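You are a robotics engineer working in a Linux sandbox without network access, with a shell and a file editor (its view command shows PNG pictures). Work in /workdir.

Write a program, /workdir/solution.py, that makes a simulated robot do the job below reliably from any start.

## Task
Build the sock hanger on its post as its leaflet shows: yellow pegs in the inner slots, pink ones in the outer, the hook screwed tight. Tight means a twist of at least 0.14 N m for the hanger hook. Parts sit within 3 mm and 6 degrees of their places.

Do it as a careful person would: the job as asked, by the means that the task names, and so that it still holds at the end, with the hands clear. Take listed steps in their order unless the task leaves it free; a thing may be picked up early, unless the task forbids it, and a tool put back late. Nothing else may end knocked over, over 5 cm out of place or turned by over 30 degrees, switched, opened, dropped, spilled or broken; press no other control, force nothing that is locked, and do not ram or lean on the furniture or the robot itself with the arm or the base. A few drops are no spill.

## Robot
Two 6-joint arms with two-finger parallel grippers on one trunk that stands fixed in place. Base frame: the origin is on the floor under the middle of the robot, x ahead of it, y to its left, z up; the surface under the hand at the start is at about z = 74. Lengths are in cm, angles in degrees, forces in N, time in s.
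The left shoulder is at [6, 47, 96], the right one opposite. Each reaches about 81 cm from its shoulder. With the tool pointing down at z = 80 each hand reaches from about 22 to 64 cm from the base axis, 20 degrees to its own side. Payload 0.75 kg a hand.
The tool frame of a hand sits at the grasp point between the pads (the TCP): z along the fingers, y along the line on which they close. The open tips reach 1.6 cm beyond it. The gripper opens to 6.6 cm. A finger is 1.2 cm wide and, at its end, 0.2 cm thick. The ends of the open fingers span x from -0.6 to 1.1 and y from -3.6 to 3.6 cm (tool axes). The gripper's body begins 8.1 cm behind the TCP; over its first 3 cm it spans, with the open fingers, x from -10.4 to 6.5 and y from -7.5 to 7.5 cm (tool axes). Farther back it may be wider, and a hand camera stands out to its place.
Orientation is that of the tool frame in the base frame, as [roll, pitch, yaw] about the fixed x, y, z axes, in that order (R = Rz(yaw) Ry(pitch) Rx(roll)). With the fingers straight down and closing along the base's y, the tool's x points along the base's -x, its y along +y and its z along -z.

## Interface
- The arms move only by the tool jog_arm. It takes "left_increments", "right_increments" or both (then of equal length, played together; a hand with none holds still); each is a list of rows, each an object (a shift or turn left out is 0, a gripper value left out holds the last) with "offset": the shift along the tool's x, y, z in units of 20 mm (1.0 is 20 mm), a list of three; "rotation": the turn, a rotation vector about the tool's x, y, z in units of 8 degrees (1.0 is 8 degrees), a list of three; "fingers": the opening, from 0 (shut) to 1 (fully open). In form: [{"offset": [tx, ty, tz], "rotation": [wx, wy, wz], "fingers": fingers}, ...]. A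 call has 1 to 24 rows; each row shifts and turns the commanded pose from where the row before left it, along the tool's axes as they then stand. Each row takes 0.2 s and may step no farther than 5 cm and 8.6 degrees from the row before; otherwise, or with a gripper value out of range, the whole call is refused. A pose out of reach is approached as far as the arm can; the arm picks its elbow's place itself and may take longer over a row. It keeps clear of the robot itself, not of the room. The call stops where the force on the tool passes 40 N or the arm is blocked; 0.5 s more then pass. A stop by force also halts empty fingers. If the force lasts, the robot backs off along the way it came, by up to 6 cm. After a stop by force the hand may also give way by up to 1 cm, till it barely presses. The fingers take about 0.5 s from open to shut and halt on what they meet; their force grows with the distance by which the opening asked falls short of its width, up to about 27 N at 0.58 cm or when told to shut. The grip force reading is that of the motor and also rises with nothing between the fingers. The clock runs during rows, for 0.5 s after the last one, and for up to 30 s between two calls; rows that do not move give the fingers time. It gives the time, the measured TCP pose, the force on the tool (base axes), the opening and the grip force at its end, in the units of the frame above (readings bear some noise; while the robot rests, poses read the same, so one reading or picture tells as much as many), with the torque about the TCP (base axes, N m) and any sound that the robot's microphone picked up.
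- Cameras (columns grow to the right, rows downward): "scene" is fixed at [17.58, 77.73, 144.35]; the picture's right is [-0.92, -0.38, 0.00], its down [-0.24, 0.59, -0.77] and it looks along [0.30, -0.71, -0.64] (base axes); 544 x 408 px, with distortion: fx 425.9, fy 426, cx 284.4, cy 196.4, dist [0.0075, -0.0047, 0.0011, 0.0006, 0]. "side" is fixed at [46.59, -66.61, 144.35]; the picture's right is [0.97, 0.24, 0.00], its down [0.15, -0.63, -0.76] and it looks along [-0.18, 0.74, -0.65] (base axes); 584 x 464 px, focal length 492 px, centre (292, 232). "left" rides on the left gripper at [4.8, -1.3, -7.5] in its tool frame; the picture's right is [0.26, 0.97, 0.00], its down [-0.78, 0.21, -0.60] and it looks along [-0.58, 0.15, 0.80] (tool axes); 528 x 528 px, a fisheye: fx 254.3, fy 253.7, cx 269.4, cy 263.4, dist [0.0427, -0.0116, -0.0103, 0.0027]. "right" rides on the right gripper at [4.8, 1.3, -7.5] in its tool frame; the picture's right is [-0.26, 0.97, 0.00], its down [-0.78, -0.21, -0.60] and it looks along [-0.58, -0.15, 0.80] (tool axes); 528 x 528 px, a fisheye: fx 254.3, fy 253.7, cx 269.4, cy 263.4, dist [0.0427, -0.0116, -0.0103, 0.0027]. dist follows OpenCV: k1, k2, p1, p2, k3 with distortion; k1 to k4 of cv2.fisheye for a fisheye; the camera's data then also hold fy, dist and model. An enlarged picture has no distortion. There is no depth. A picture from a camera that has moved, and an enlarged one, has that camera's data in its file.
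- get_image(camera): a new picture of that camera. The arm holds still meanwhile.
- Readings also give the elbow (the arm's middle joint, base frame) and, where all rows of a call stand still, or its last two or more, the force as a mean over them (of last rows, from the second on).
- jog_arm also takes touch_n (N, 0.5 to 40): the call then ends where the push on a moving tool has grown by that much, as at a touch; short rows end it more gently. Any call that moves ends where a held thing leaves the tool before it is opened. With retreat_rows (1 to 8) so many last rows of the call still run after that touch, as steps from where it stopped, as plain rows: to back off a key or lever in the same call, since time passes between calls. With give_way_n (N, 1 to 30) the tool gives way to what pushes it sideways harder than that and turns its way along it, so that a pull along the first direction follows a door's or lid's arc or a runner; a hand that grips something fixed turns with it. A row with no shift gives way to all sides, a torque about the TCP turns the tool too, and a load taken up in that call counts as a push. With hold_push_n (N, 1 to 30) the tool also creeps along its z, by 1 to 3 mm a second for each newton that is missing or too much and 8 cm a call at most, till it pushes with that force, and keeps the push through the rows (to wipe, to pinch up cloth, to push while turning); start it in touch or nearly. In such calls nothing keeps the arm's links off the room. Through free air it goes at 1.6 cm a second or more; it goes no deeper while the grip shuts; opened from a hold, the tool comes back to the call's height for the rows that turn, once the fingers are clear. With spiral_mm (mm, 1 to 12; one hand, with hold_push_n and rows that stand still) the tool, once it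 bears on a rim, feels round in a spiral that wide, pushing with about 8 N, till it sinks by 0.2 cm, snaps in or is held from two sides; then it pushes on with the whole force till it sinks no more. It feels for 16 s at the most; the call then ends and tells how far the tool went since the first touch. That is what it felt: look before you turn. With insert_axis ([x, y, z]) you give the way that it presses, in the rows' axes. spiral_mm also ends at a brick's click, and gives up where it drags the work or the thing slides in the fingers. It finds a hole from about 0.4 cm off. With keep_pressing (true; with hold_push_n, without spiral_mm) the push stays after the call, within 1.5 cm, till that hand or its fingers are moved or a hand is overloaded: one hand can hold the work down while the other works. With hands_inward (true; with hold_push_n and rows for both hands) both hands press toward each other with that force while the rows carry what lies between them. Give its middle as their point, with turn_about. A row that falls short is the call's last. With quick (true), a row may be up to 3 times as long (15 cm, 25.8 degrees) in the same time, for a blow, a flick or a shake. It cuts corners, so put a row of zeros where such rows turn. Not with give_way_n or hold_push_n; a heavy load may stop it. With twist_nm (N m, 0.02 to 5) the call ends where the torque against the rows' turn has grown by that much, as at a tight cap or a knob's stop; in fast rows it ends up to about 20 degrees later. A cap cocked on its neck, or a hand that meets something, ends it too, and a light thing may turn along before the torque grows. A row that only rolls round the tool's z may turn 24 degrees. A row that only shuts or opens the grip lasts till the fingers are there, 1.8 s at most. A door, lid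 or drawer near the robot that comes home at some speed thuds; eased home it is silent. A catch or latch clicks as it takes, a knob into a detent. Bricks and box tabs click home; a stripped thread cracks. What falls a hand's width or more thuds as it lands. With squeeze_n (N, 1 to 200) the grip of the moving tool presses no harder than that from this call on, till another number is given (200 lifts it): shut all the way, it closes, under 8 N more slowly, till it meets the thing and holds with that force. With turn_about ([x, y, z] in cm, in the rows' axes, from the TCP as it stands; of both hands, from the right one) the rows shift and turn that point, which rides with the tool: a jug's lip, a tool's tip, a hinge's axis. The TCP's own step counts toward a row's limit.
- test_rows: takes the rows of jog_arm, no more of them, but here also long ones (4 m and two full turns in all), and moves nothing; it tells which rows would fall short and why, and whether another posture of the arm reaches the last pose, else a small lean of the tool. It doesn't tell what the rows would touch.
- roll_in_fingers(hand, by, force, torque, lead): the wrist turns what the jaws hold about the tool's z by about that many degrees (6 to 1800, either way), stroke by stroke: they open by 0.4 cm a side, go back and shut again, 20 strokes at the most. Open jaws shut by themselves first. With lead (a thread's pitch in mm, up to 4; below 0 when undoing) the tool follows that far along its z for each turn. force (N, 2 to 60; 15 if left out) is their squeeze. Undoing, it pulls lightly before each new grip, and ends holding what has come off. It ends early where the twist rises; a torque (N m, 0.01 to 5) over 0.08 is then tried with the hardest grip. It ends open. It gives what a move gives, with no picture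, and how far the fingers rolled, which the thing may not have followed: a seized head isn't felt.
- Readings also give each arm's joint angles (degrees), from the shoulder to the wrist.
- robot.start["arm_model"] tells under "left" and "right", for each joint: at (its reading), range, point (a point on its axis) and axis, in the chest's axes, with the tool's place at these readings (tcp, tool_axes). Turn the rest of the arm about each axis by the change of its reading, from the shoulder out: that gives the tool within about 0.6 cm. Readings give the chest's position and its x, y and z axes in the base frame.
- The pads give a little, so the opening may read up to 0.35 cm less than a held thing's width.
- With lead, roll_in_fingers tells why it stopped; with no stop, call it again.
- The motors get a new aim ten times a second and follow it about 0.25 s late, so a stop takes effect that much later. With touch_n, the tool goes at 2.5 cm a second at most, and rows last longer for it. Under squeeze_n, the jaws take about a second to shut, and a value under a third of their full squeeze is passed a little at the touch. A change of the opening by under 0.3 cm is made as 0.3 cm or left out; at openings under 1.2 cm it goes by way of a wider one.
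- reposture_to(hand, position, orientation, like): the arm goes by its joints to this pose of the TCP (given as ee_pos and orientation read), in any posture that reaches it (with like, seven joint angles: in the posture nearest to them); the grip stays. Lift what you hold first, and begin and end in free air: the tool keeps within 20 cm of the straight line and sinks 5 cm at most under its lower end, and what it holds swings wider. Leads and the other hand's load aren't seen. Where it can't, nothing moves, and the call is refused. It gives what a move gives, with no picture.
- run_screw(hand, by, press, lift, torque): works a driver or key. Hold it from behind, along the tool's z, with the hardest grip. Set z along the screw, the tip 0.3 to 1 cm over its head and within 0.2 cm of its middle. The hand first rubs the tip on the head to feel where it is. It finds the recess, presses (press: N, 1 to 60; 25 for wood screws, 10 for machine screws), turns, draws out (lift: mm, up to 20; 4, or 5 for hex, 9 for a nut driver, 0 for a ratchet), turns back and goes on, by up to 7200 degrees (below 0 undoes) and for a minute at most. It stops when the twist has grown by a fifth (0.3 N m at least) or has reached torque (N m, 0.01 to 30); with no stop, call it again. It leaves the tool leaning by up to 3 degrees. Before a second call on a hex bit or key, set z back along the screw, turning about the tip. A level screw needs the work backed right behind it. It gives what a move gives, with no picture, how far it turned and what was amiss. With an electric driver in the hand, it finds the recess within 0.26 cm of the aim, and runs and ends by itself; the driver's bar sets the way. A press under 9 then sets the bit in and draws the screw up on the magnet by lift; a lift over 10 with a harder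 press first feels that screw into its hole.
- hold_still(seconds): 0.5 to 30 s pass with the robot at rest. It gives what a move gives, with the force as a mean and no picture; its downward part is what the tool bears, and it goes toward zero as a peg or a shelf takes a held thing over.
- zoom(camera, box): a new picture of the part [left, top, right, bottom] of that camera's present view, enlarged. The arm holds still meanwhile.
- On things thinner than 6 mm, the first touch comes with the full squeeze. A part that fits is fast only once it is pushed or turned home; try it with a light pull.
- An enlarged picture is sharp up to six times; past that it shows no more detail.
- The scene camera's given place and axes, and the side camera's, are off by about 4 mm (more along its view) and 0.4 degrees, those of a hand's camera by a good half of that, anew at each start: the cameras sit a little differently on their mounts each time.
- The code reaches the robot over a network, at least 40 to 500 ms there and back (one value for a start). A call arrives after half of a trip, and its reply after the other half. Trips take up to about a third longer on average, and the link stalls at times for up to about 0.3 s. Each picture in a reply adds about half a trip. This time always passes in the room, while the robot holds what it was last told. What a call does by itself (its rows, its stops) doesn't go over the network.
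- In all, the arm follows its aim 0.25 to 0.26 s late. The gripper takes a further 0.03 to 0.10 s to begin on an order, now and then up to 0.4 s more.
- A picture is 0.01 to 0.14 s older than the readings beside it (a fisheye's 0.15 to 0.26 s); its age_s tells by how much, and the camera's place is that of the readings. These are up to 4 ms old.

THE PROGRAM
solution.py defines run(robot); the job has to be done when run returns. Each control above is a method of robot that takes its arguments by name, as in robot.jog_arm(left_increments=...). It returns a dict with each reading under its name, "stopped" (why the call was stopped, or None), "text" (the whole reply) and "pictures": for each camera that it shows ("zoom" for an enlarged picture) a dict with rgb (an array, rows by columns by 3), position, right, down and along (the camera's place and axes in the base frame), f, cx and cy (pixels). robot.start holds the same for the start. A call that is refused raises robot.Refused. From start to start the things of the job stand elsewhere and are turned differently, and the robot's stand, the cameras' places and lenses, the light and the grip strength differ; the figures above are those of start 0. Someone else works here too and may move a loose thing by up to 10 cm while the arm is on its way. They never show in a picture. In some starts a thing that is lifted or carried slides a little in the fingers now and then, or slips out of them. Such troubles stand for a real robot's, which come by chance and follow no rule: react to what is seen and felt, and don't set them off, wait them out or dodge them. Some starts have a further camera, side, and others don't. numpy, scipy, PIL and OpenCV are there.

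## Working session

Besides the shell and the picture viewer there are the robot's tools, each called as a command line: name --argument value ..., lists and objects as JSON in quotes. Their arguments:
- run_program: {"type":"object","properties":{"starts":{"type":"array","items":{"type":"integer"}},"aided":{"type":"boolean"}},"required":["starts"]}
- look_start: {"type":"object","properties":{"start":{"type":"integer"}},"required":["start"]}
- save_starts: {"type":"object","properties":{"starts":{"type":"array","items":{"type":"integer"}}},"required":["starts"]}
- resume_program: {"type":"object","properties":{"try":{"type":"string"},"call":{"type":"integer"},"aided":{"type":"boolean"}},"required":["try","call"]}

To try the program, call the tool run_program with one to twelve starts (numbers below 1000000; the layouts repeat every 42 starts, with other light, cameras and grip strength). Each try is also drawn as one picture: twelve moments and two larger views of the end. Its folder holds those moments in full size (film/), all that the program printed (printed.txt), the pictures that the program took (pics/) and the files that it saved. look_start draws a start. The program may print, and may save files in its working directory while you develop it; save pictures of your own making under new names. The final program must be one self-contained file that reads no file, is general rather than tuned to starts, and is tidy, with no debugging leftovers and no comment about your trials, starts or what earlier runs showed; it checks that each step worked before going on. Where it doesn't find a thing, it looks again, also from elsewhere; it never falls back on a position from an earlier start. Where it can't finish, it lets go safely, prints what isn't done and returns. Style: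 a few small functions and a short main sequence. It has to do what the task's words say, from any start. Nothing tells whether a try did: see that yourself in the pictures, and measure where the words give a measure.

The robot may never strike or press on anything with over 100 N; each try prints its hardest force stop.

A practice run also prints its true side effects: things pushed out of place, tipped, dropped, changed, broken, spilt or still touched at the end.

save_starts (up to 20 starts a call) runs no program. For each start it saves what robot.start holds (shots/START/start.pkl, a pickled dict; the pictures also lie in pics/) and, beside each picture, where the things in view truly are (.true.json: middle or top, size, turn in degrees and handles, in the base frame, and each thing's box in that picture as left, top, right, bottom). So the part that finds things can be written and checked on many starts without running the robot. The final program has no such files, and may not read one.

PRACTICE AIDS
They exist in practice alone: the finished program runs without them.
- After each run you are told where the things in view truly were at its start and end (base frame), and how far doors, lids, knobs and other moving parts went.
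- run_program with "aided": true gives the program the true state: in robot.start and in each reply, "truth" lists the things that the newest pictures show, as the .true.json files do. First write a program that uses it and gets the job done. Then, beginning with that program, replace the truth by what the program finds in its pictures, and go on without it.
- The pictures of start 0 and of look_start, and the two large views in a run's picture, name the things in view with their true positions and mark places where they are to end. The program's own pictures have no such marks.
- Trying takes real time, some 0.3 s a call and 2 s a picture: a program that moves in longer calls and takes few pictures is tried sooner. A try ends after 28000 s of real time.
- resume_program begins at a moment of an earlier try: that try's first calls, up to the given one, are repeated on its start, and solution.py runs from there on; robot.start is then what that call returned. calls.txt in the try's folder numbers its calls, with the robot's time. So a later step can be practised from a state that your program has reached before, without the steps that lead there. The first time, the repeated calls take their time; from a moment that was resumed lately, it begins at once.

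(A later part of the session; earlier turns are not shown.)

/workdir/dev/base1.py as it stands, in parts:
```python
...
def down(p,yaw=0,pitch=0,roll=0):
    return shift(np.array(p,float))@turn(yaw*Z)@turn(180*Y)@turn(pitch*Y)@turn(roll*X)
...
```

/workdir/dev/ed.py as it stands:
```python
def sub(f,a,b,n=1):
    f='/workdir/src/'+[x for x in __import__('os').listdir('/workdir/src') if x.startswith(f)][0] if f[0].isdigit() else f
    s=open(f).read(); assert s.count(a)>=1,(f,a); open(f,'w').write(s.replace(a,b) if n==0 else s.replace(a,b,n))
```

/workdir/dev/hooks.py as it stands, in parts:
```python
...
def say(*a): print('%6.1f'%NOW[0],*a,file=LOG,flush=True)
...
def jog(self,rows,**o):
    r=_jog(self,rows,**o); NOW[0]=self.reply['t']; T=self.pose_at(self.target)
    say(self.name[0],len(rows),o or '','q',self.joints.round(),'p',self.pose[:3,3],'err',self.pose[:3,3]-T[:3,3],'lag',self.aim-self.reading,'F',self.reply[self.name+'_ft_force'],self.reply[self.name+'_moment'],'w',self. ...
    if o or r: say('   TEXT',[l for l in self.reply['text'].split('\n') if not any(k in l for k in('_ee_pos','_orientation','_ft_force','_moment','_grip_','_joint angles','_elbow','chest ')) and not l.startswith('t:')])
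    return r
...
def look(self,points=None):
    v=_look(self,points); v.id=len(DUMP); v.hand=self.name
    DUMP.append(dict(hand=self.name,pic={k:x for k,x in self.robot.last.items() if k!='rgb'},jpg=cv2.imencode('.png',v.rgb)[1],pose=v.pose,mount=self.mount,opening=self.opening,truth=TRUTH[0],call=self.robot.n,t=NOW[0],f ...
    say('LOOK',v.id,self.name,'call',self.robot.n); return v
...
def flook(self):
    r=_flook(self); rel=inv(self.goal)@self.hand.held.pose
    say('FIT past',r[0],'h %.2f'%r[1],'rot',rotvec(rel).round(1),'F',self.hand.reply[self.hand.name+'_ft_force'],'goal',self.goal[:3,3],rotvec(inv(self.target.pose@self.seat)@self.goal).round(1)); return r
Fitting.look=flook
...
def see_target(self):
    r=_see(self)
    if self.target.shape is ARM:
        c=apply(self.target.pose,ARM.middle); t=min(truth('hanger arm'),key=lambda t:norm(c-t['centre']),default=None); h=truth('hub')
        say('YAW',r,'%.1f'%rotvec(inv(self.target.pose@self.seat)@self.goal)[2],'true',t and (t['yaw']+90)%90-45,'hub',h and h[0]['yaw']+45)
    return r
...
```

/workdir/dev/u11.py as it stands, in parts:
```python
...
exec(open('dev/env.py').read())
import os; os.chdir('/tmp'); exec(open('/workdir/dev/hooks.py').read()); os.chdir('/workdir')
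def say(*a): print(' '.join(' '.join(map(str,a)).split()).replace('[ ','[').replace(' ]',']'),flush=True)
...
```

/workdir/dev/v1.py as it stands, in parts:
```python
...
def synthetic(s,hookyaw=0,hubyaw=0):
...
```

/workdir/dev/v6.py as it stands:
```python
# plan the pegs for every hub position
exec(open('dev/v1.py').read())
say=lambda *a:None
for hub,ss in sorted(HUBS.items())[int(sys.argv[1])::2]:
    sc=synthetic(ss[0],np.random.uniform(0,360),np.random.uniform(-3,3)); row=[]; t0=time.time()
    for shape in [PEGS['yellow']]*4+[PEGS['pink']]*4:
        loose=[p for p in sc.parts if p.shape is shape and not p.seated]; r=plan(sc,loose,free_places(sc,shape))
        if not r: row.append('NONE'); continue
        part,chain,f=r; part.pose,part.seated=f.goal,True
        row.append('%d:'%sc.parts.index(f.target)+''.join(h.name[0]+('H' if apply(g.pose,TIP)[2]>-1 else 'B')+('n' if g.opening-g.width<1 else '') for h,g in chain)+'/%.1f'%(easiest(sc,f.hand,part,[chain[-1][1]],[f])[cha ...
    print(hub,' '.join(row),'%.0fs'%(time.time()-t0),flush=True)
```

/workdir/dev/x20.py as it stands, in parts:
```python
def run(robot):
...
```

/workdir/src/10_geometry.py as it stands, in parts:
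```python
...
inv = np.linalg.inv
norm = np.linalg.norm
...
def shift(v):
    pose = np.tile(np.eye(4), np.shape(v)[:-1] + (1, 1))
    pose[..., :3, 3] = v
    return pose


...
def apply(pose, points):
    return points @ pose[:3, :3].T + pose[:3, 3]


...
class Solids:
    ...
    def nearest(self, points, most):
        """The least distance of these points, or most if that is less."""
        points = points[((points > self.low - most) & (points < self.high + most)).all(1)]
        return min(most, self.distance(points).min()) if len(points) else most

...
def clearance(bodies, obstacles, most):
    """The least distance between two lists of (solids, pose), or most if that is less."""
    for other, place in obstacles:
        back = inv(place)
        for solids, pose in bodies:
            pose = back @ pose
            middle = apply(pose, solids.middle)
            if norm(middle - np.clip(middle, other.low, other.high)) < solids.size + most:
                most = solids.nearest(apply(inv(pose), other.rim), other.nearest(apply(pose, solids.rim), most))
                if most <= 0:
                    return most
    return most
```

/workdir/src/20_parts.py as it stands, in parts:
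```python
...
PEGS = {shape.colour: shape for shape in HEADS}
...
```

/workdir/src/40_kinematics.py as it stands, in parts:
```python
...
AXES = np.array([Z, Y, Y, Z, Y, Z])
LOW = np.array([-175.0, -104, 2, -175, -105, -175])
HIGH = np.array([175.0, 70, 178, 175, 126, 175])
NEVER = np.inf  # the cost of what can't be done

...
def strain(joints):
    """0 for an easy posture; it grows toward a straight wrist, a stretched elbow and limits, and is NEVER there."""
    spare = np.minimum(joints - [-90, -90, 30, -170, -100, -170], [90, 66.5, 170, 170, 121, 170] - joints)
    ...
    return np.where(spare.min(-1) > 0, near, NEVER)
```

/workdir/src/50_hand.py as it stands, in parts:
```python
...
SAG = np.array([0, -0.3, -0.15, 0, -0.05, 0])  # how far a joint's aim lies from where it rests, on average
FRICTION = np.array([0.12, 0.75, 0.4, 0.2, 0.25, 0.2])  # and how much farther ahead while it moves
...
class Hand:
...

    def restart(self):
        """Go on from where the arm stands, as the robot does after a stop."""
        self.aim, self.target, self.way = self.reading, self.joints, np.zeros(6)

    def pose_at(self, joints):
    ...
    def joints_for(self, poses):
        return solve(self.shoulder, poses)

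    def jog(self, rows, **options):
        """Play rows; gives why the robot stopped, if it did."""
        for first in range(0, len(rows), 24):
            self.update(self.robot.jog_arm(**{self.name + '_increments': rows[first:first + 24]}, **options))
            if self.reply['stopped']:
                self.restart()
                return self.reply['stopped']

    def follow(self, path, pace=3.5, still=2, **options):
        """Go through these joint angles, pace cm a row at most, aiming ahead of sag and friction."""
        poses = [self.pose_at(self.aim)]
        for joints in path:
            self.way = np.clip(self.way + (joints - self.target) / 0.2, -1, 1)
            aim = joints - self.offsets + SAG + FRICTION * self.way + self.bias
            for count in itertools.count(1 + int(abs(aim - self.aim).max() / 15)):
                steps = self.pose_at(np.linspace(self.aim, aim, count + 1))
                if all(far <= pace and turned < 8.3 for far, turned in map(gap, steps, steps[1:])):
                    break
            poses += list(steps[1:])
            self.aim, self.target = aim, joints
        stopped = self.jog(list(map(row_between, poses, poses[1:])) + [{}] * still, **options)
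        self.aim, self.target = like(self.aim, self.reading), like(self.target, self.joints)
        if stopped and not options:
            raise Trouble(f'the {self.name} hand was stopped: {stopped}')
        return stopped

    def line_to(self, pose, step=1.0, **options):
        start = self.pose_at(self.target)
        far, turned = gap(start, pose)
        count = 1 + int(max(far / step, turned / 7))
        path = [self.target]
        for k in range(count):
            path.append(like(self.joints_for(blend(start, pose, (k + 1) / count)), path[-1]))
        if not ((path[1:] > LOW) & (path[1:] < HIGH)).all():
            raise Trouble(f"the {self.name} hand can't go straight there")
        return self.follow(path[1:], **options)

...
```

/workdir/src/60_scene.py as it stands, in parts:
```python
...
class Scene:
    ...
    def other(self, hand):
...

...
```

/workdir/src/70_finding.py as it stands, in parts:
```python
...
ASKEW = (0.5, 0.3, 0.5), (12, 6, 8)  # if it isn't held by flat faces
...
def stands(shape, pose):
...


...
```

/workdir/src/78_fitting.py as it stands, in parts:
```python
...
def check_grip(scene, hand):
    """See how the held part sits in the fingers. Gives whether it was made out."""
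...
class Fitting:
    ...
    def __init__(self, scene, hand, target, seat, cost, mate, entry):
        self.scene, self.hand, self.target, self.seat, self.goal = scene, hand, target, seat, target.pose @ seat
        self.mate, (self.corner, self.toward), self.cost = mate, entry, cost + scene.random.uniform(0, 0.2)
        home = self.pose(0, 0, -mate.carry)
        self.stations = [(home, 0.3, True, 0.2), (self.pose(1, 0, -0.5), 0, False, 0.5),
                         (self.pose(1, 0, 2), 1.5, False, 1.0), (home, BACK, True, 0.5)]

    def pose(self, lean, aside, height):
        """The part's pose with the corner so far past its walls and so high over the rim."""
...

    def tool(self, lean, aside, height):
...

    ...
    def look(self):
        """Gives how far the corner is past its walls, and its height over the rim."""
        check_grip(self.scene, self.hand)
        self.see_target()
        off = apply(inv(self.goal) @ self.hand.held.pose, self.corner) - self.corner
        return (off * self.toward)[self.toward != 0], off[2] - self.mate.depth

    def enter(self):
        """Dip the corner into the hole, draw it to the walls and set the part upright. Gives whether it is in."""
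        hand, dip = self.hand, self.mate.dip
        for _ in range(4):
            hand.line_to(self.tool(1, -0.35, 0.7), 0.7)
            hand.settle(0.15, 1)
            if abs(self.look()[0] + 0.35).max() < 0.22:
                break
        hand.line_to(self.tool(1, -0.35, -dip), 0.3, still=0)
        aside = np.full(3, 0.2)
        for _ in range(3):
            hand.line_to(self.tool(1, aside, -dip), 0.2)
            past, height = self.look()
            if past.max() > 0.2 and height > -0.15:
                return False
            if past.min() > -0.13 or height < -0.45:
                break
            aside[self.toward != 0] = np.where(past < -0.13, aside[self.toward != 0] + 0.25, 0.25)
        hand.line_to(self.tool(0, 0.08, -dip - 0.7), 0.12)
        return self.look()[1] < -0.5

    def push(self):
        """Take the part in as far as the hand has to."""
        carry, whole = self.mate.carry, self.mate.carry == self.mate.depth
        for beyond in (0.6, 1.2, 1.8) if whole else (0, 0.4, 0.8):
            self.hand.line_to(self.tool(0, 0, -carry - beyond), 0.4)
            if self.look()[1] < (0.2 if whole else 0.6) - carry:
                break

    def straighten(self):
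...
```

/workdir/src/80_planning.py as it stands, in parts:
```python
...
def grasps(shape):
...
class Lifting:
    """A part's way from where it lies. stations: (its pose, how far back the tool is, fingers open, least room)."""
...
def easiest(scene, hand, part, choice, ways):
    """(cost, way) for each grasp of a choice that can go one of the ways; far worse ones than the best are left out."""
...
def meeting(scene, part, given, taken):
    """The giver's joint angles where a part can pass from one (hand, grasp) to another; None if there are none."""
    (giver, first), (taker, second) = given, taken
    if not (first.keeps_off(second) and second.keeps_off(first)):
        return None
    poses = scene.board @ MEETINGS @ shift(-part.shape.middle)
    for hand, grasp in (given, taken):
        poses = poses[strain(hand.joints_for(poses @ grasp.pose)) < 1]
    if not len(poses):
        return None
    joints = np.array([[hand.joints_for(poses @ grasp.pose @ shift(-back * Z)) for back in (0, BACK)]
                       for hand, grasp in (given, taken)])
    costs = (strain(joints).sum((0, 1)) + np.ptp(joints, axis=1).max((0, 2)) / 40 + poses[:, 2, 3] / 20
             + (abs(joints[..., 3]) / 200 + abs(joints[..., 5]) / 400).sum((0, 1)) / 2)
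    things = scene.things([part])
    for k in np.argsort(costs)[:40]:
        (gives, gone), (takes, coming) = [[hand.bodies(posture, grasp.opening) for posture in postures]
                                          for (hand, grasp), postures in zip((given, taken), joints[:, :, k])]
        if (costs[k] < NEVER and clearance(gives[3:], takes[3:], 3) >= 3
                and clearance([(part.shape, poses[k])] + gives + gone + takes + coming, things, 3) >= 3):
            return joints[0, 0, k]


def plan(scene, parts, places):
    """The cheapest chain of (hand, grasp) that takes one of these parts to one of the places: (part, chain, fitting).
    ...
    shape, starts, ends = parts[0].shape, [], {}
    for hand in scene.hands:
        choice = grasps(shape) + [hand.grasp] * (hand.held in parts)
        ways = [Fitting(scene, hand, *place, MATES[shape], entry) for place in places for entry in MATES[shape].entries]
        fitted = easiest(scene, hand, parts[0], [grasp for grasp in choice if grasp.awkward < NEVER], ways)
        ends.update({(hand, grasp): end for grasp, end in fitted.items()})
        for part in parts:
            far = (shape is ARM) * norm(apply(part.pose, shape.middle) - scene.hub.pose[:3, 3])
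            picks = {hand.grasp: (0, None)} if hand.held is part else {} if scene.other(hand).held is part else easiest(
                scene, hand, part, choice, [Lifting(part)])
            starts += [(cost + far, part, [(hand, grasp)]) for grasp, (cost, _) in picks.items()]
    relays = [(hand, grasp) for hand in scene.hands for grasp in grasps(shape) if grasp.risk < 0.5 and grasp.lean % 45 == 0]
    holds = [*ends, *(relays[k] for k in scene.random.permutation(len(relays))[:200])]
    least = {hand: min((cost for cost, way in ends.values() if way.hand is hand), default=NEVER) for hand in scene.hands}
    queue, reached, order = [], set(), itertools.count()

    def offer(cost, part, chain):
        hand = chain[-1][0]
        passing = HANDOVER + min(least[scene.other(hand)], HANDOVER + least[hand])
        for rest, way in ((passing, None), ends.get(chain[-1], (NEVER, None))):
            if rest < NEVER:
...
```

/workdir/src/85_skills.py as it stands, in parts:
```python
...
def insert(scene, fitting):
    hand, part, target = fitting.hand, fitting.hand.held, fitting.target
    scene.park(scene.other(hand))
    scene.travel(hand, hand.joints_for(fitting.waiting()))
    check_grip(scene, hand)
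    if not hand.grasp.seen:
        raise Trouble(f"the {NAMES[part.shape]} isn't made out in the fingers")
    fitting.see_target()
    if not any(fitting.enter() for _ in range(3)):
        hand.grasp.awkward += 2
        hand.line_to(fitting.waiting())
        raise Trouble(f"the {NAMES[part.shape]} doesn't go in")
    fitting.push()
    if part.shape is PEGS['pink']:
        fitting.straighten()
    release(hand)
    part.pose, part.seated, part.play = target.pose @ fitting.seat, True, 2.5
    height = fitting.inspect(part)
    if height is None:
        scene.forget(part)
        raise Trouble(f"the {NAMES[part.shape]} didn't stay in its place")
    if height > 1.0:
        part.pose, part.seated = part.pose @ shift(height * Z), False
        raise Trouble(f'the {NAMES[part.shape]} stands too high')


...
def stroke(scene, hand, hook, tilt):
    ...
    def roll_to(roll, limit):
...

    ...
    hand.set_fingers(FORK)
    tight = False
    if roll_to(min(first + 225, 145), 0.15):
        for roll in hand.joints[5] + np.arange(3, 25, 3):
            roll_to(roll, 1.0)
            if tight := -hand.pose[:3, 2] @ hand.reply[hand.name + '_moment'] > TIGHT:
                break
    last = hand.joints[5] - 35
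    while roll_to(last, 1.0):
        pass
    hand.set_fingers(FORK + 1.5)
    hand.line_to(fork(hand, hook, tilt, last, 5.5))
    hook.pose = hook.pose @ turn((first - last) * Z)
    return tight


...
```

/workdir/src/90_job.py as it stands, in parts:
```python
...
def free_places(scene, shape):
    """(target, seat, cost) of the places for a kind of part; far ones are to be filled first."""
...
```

```bash
cd /workdir && cat > /tmp/e6.py <<'EOF'
exec(open('/workdir/dev/ed.py').read())
sub('40','''LOW = np.array([-175.0, -104, 2, -175, -105, -175])
HIGH = np.array([175.0, 70, 178, 175, 126, 175])
''','''LOW = np.array([-174.5, -103.5, 16, -174.5, -104.5, -174.5])
HIGH = np.array([174.5, 69.7, 177.5, 174.5, 125.5, 174.5])
''')
sub('50','''            aim = joints - self.offsets + SAG + FRICTION * self.way + self.bias
''','''            aim = np.clip(joints - self.offsets + SAG + FRICTION * self.way + self.bias, LOW, HIGH)
''')
sub('50','''        stopped = self.jog(list(map(row_between, poses, poses[1:])) + [{}] * still, **options)
''','''        stopped = self.jog(list(map(row_between, poses, poses[1:])) + [{}] * still, **options)
''')
sub('50','''            if self.reply['stopped']:
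                self.restart()
                return self.reply['stopped']
''','''            if self.reply['stopped']:
                self.restart()
                return self.reply['stopped']
            if 'out of reach' in self.reply['text']:
                self.restart(SAG + FRICTION * self.way)
                return 'it is out of reach'
''')
sub('50','''    def restart(self):
        """Go on from where the arm stands, as the robot does after a stop."""
        self.aim, self.target, self.way = self.reading, self.joints, np.zeros(6)
''','''    def restart(self, lead=0.0):
        """Go on from where the arm stands, as the robot does after a stop."""
        self.aim, self.target, self.way = self.reading + lead, self.joints, np.zeros(6)
''')
sub('50','''        if not ((path[1:] > LOW) & (path[1:] < HIGH)).all():
''','''        if (np.abs(path[1:] - np.clip(path[1:], LOW, HIGH)) > [0, 3, 5, 3, 3, 3]).any():
''')
sub('80','''        poses = poses[strain(hand.joints_for(poses @ grasp.pose)) < 1]
''','''        poses = poses[strain(hand.joints_for(poses @ grasp.pose)) < 0.35]
''')
sub('78','''        home = self.pose(0, 0, -mate.carry)
''','''        self.level = None  # the goal's height before the part touched it
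        home = self.pose(0, 0, -mate.carry)
''')
sub('78','''        """Gives how far the corner is past its walls, and its height over the rim."""
        check_grip(self.scene, self.hand)
        self.see_target()
        off = apply(inv(self.goal) @ self.hand.held.pose, self.corner) - self.corner
        return (off * self.toward)[self.toward != 0], off[2] - self.mate.depth
''','''        """Gives how far the corner is past its walls, its height over the rim, and how far that is pressed down."""
        check_grip(self.scene, self.hand)
        self.see_target()
        off = apply(inv(self.goal) @ self.hand.held.pose, self.corner) - self.corner
        sunk = max(0, (self.level or 0) - self.goal[2, 3])
        self.goal = shift(sunk * Z) @ self.goal
        return (off * self.toward)[self.toward != 0], off[2] - self.mate.depth, sunk
''')
sub('78','''        hand, dip = self.hand, self.mate.dip
''','''        hand, dip, self.level = self.hand, self.mate.dip, None
''')
sub('78','''        hand.line_to(self.tool(1, -0.35, -dip), 0.3, still=0)
''','''        self.level = self.goal[2, 3]
        hand.line_to(self.tool(1, -0.35, -dip), 0.3, still=0)
''')
sub('78','''            past, height = self.look()
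''','''            past, height, sunk = self.look()
''')
sub('78','''            if past.min() > -0.13 or height < -0.45:
''','''            if sunk < 0.2 and height < -0.45 or past.min() > (-0.13 if sunk < 0.2 else 0):
''')
sub('78','''        """Take the part in as far as the hand has to."""
''','''        """Take the part in as far as the hand has to. Gives whether it is in."""
''')
sub('78','''            if self.look()[1] < (0.2 if whole else 0.6) - carry:
                break
''','''            height = self.look()[1]
            if not (0.2 if whole else 0.6) - carry < height < -0.4 * carry:
                break
        return height < -0.5 * carry
''')
sub('85','''    if not any(fitting.enter() for _ in range(3)):
''','''    if not any(fitting.enter() and fitting.push() for _ in range(3)):
''')
sub('85','''    fitting.push()
    if part''','''    if part''')
sub('dev/hooks.py',"say('FIT past',r[0],'h %.2f'%r[1],","say('FIT past',r[0],'h %.2f'%r[1],")
sub('dev/hooks.py',"'goal',self.goal[:3,3],","'goal',self.goal[:3,3]-r[2]*Z,")
EOF
python /tmp/e6.py; (python dev/v6.py 0 > /tmp/o1 & python dev/v6.py 1 > /tmp/o2; wait); cat /tmp/o1 /tmp/o2
```

```text
(40.2, -4.0) 0:rH/0.0 2:rH/0.0 3:rH/0.0 1:rH/5.1 0:rH/0.0 3:rH/0.0 2:rH/0.1 1:rH/0.7 95s
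(45.2, -9.0) 0:rH/0.0 2:rH/0.0 3:rH/0.0 1:rHlB/3.8 0:rH/0.0 3:rH/0.0 2:rH/0.0 1:rH/0.8 82s
(45.2, 1.0) 0:rH/0.1 3:rH/0.0 2:rH/0.2 1:rHlB/2.4 0:rH/0.1 3:rH/0.0 2:rH/0.2 1:rHlB/2.4 79s
(45.2, 11.0) 0:rH/0.5 3:rH/0.1 2:rH/0.8 1:rHlB/2.3 0:rH/0.6 3:rH/0.1 2:lH/0.9 1:rHlB/2.0 82s
(50.2, -4.0) 0:rH/0.1 3:rH/0.0 2:rH/0.1 1:rHlB/1.7 0:rH/0.2 3:rH/0.0 2:rH/0.1 1:rHlB/3.1 66s
(50.2, 6.0) 0:rH/0.5 3:rH/0.1 2:rH/0.6 1:rHlB/2.3 0:rH/0.5 3:rH/0.0 2:rH/0.6 1:rHlB/2.2 68s
(55.2, -4.0) 0:rH/0.3 3:rH/0.1 2:rH/0.2 1:rHlB/2.5 0:rH/0.4 3:rH/0.0 2:rH/0.2 1:rHlB/2.8 55s
(40.2, 6.0) 0:rH/0.1 3:rH/0.0 2:rH/0.2 1:rHlB/2.0 0:rH/0.1 3:rH/0.0 2:rH/0.4 1:rHlB/2.6 98s
(45.2, -4.0) 0:rH/0.1 2:rH/0.1 3:rH/0.0 1:rHlB/1.9 0:rH/0.1 3:rH/0.0 2:rH/0.1 1:rHlB/3.2 85s
(45.2, 6.0) 0:rH/0.2 3:rH/0.1 2:rH/0.4 1:rHlB/2.8 0:rH/0.2 3:rH/0.0 2:rH/0.5 1:rHlB/2.2 78s
(50.2, -9.0) 0:rH/0.1 2:rH/0.1 3:rH/0.0 1:rHlB/2.8 0:rH/0.1 3:rH/0.0 2:rH/0.1 1:rHlB/3.2 70s
(50.2, 1.0) 0:rH/0.2 3:rH/0.1 2:rH/0.2 1:rHlB/1.8 0:rH/0.3 3:rH/0.0 2:rH/0.3 1:rHlB/1.7 71s
(50.2, 11.0) 0:rH/1.5 3:rH/0.2 2:rH/1.4 1:rHlB/2.3 0:rH/1.2 3:rH/0.1 2:rH/1.5 1:rHlB/2.1 69s
(55.2, 1.0) 0:rH/0.4 3:rH/0.1 2:rH/0.4 1:rHlB/2.5 0:rH/0.5 3:rH/0.0 2:rH/0.6 1:rHlB/2.1 58s
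```

```bash
cd /workdir && python - <<'EOF'
exec(open('/workdir/dev/ed.py').read())
sub('85','''    while roll_to(last, 1.0):
        pass
''','''    for _ in range(4):
        if not roll_to(last, 1.0):
            break
''')
EOF
cat > /tmp/p.py <<'EOF'
exec(open('dev/v1.py').read())
say=lambda *a:None
import cProfile,pstats
sc=synthetic(5,30,0); shape=PEGS['yellow']; t=time.time(); grasps(shape); print('grasps',time.time()-t)
def go():
  for _ in range(4):
    loose=[p for p in sc.parts if p.shape is shape and not p.seated]; t=time.time(); part,chain,f=plan(sc,loose,free_places(sc,shape)); part.pose,part.seated=f.goal,True; print(time.time()-t)
cProfile.run('go()','/tmp/prof'); pstats.Stats('/tmp/prof').sort_stats('cumtime').print_stats(14)
EOF
python /tmp/p.py | cut -c1-130 | grep -v "^$"
```

```text
grasps 1.8010244369506836
21.545727252960205
21.657237768173218
15.192360877990723
5.166093111038208
Tue Dec 29 21:30:19 2026    /tmp/prof
         57725504 function calls in 63.562 seconds
   Ordered by: cumulative time
   List reduced from 212 to 14 due to restriction <14>
   ncalls  tottime  percall  cumtime  percall filename:lineno(function)
        1    0.000    0.000   63.562   63.562 {built-in method builtins.exec}
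        1    0.000    0.000   63.562   63.562 <string>:1(<module>)
        1    0.007    0.007   63.562   63.562 /tmp/p.py:5(go)
        4    0.053    0.013   63.545   15.886 src/80_planning.py:146(plan)
       28    0.753    0.027   61.745    2.205 src/80_planning.py:102(easiest)
    34456   10.648    0.000   51.809    0.002 src/10_geometry.py:161(clearance)
    29660    0.106    0.000    9.035    0.000 src/50_hand.py:121(bodies)
    29660    1.532    0.000    8.729    0.000 src/40_kinematics.py:10(links)
  2427200    7.987    0.000    7.987    0.000 src/10_geometry.py:50(apply)
   180636    2.857    0.000    6.652    0.000 src/10_geometry.py:123(nearest)
```

```bash
cd /workdir && python - <<'EOF'
exec(open('/workdir/dev/ed.py').read())
s=open('/workdir/src/10_geometry.py').read()
a=s.index('    for other, place in obstacles:')
s=s[:a]+'''    others, places = zip(*obstacles)
    backs, low, high = inv(np.array(places)), np.array([o.low for o in others]), np.array([o.high for o in others])
    for solids, pose in bodies:
        poses = backs @ pose
        middles = poses[:, :3, :3] @ solids.middle + poses[:, :3, 3]
        for k in np.flatnonzero(norm(middles - np.clip(middles, low, high), axis=1) < solids.size + most):
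            most = others[k].nearest(apply(poses[k], solids.rim), most)
            most = solids.nearest(apply(inv(poses[k]), others[k].rim), most)
            if most <= 0:
                return most
    return most
'''
open('/workdir/src/10_geometry.py','w').write(s)
sub('80','''            picks = {hand.grasp: (0, None)} if hand.held is part else {} if scene.other(hand).held is part else easiest(
                scene, hand, part, choice, [Lifting(part)])
''','''            picks = {hand.grasp: (0, None)} if hand.held is part else {}
            if not any(holder.held for holder in scene.hands):
                suited = [grasp for grasp in choice if grasp.slack is not ASKEW or not stands(shape, part.pose)]
                picks = easiest(scene, hand, part, suited, [Lifting(part)])
''')
EOF
python /tmp/p.py | cut -c1-130 | grep -v "^$" | head -16
```

```text
grasps 1.994596242904663
8.63490104675293
7.9952287673950195
6.036045551300049
3.406005382537842
Tue Dec 29 21:31:07 2026    /tmp/prof
         18226115 function calls in 26.073 seconds
   Ordered by: cumulative time
   List reduced from 222 to 14 due to restriction <14>
   ncalls  tottime  percall  cumtime  percall filename:lineno(function)
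        1    0.000    0.000   26.072   26.072 {built-in method builtins.exec}
        1    0.000    0.000   26.072   26.072 <string>:1(<module>)
        1    0.008    0.008   26.072   26.072 /tmp/p.py:5(go)
        4    0.058    0.014   26.057    6.514 src/80_planning.py:146(plan)
       28    0.432    0.015   23.166    0.827 src/80_planning.py:102(easiest)
    34456    2.267    0.000   14.912    0.000 src/10_geometry.py:161(clearance)
```

```bash
cd /workdir && ls && wc -l src/*.py && python build.py hooks x18 && wc -l solution.py && cat build.py
```

```text
a.png
b.png
build.py
dev
mont.py
old
pics
runs
shots
solution.py
src
start0
summ.py
  173 src/10_geometry.py
  104 src/20_parts.py
  198 src/30_vision.py
   46 src/40_kinematics.py
  142 src/50_hand.py
   91 src/60_scene.py
  200 src/70_finding.py
  107 src/75_survey.py
  125 src/78_fitting.py
  185 src/80_planning.py
  192 src/85_skills.py
  130 src/90_job.py
 1693 total
1868 solution.py
import glob,sys,base64
args=sys.argv[1:]; state=[a for a in args if a.endswith('.pkl')]; args=[a for a in args if a not in state]
src='\n\n'.join(open(f).read() for f in sorted(glob.glob('src/*.py')))
extra=''.join('\n\n'+open('dev/'+f+'.py').read() for f in args)
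if state: extra+='\nimport base64\nSTATE=pickle.loads(base64.b64decode(%r))\n'%base64.b64encode(open(state[0],'rb').read())
open('solution.py','w').write(src+extra); compile(src+extra,'solution.py','exec')
```

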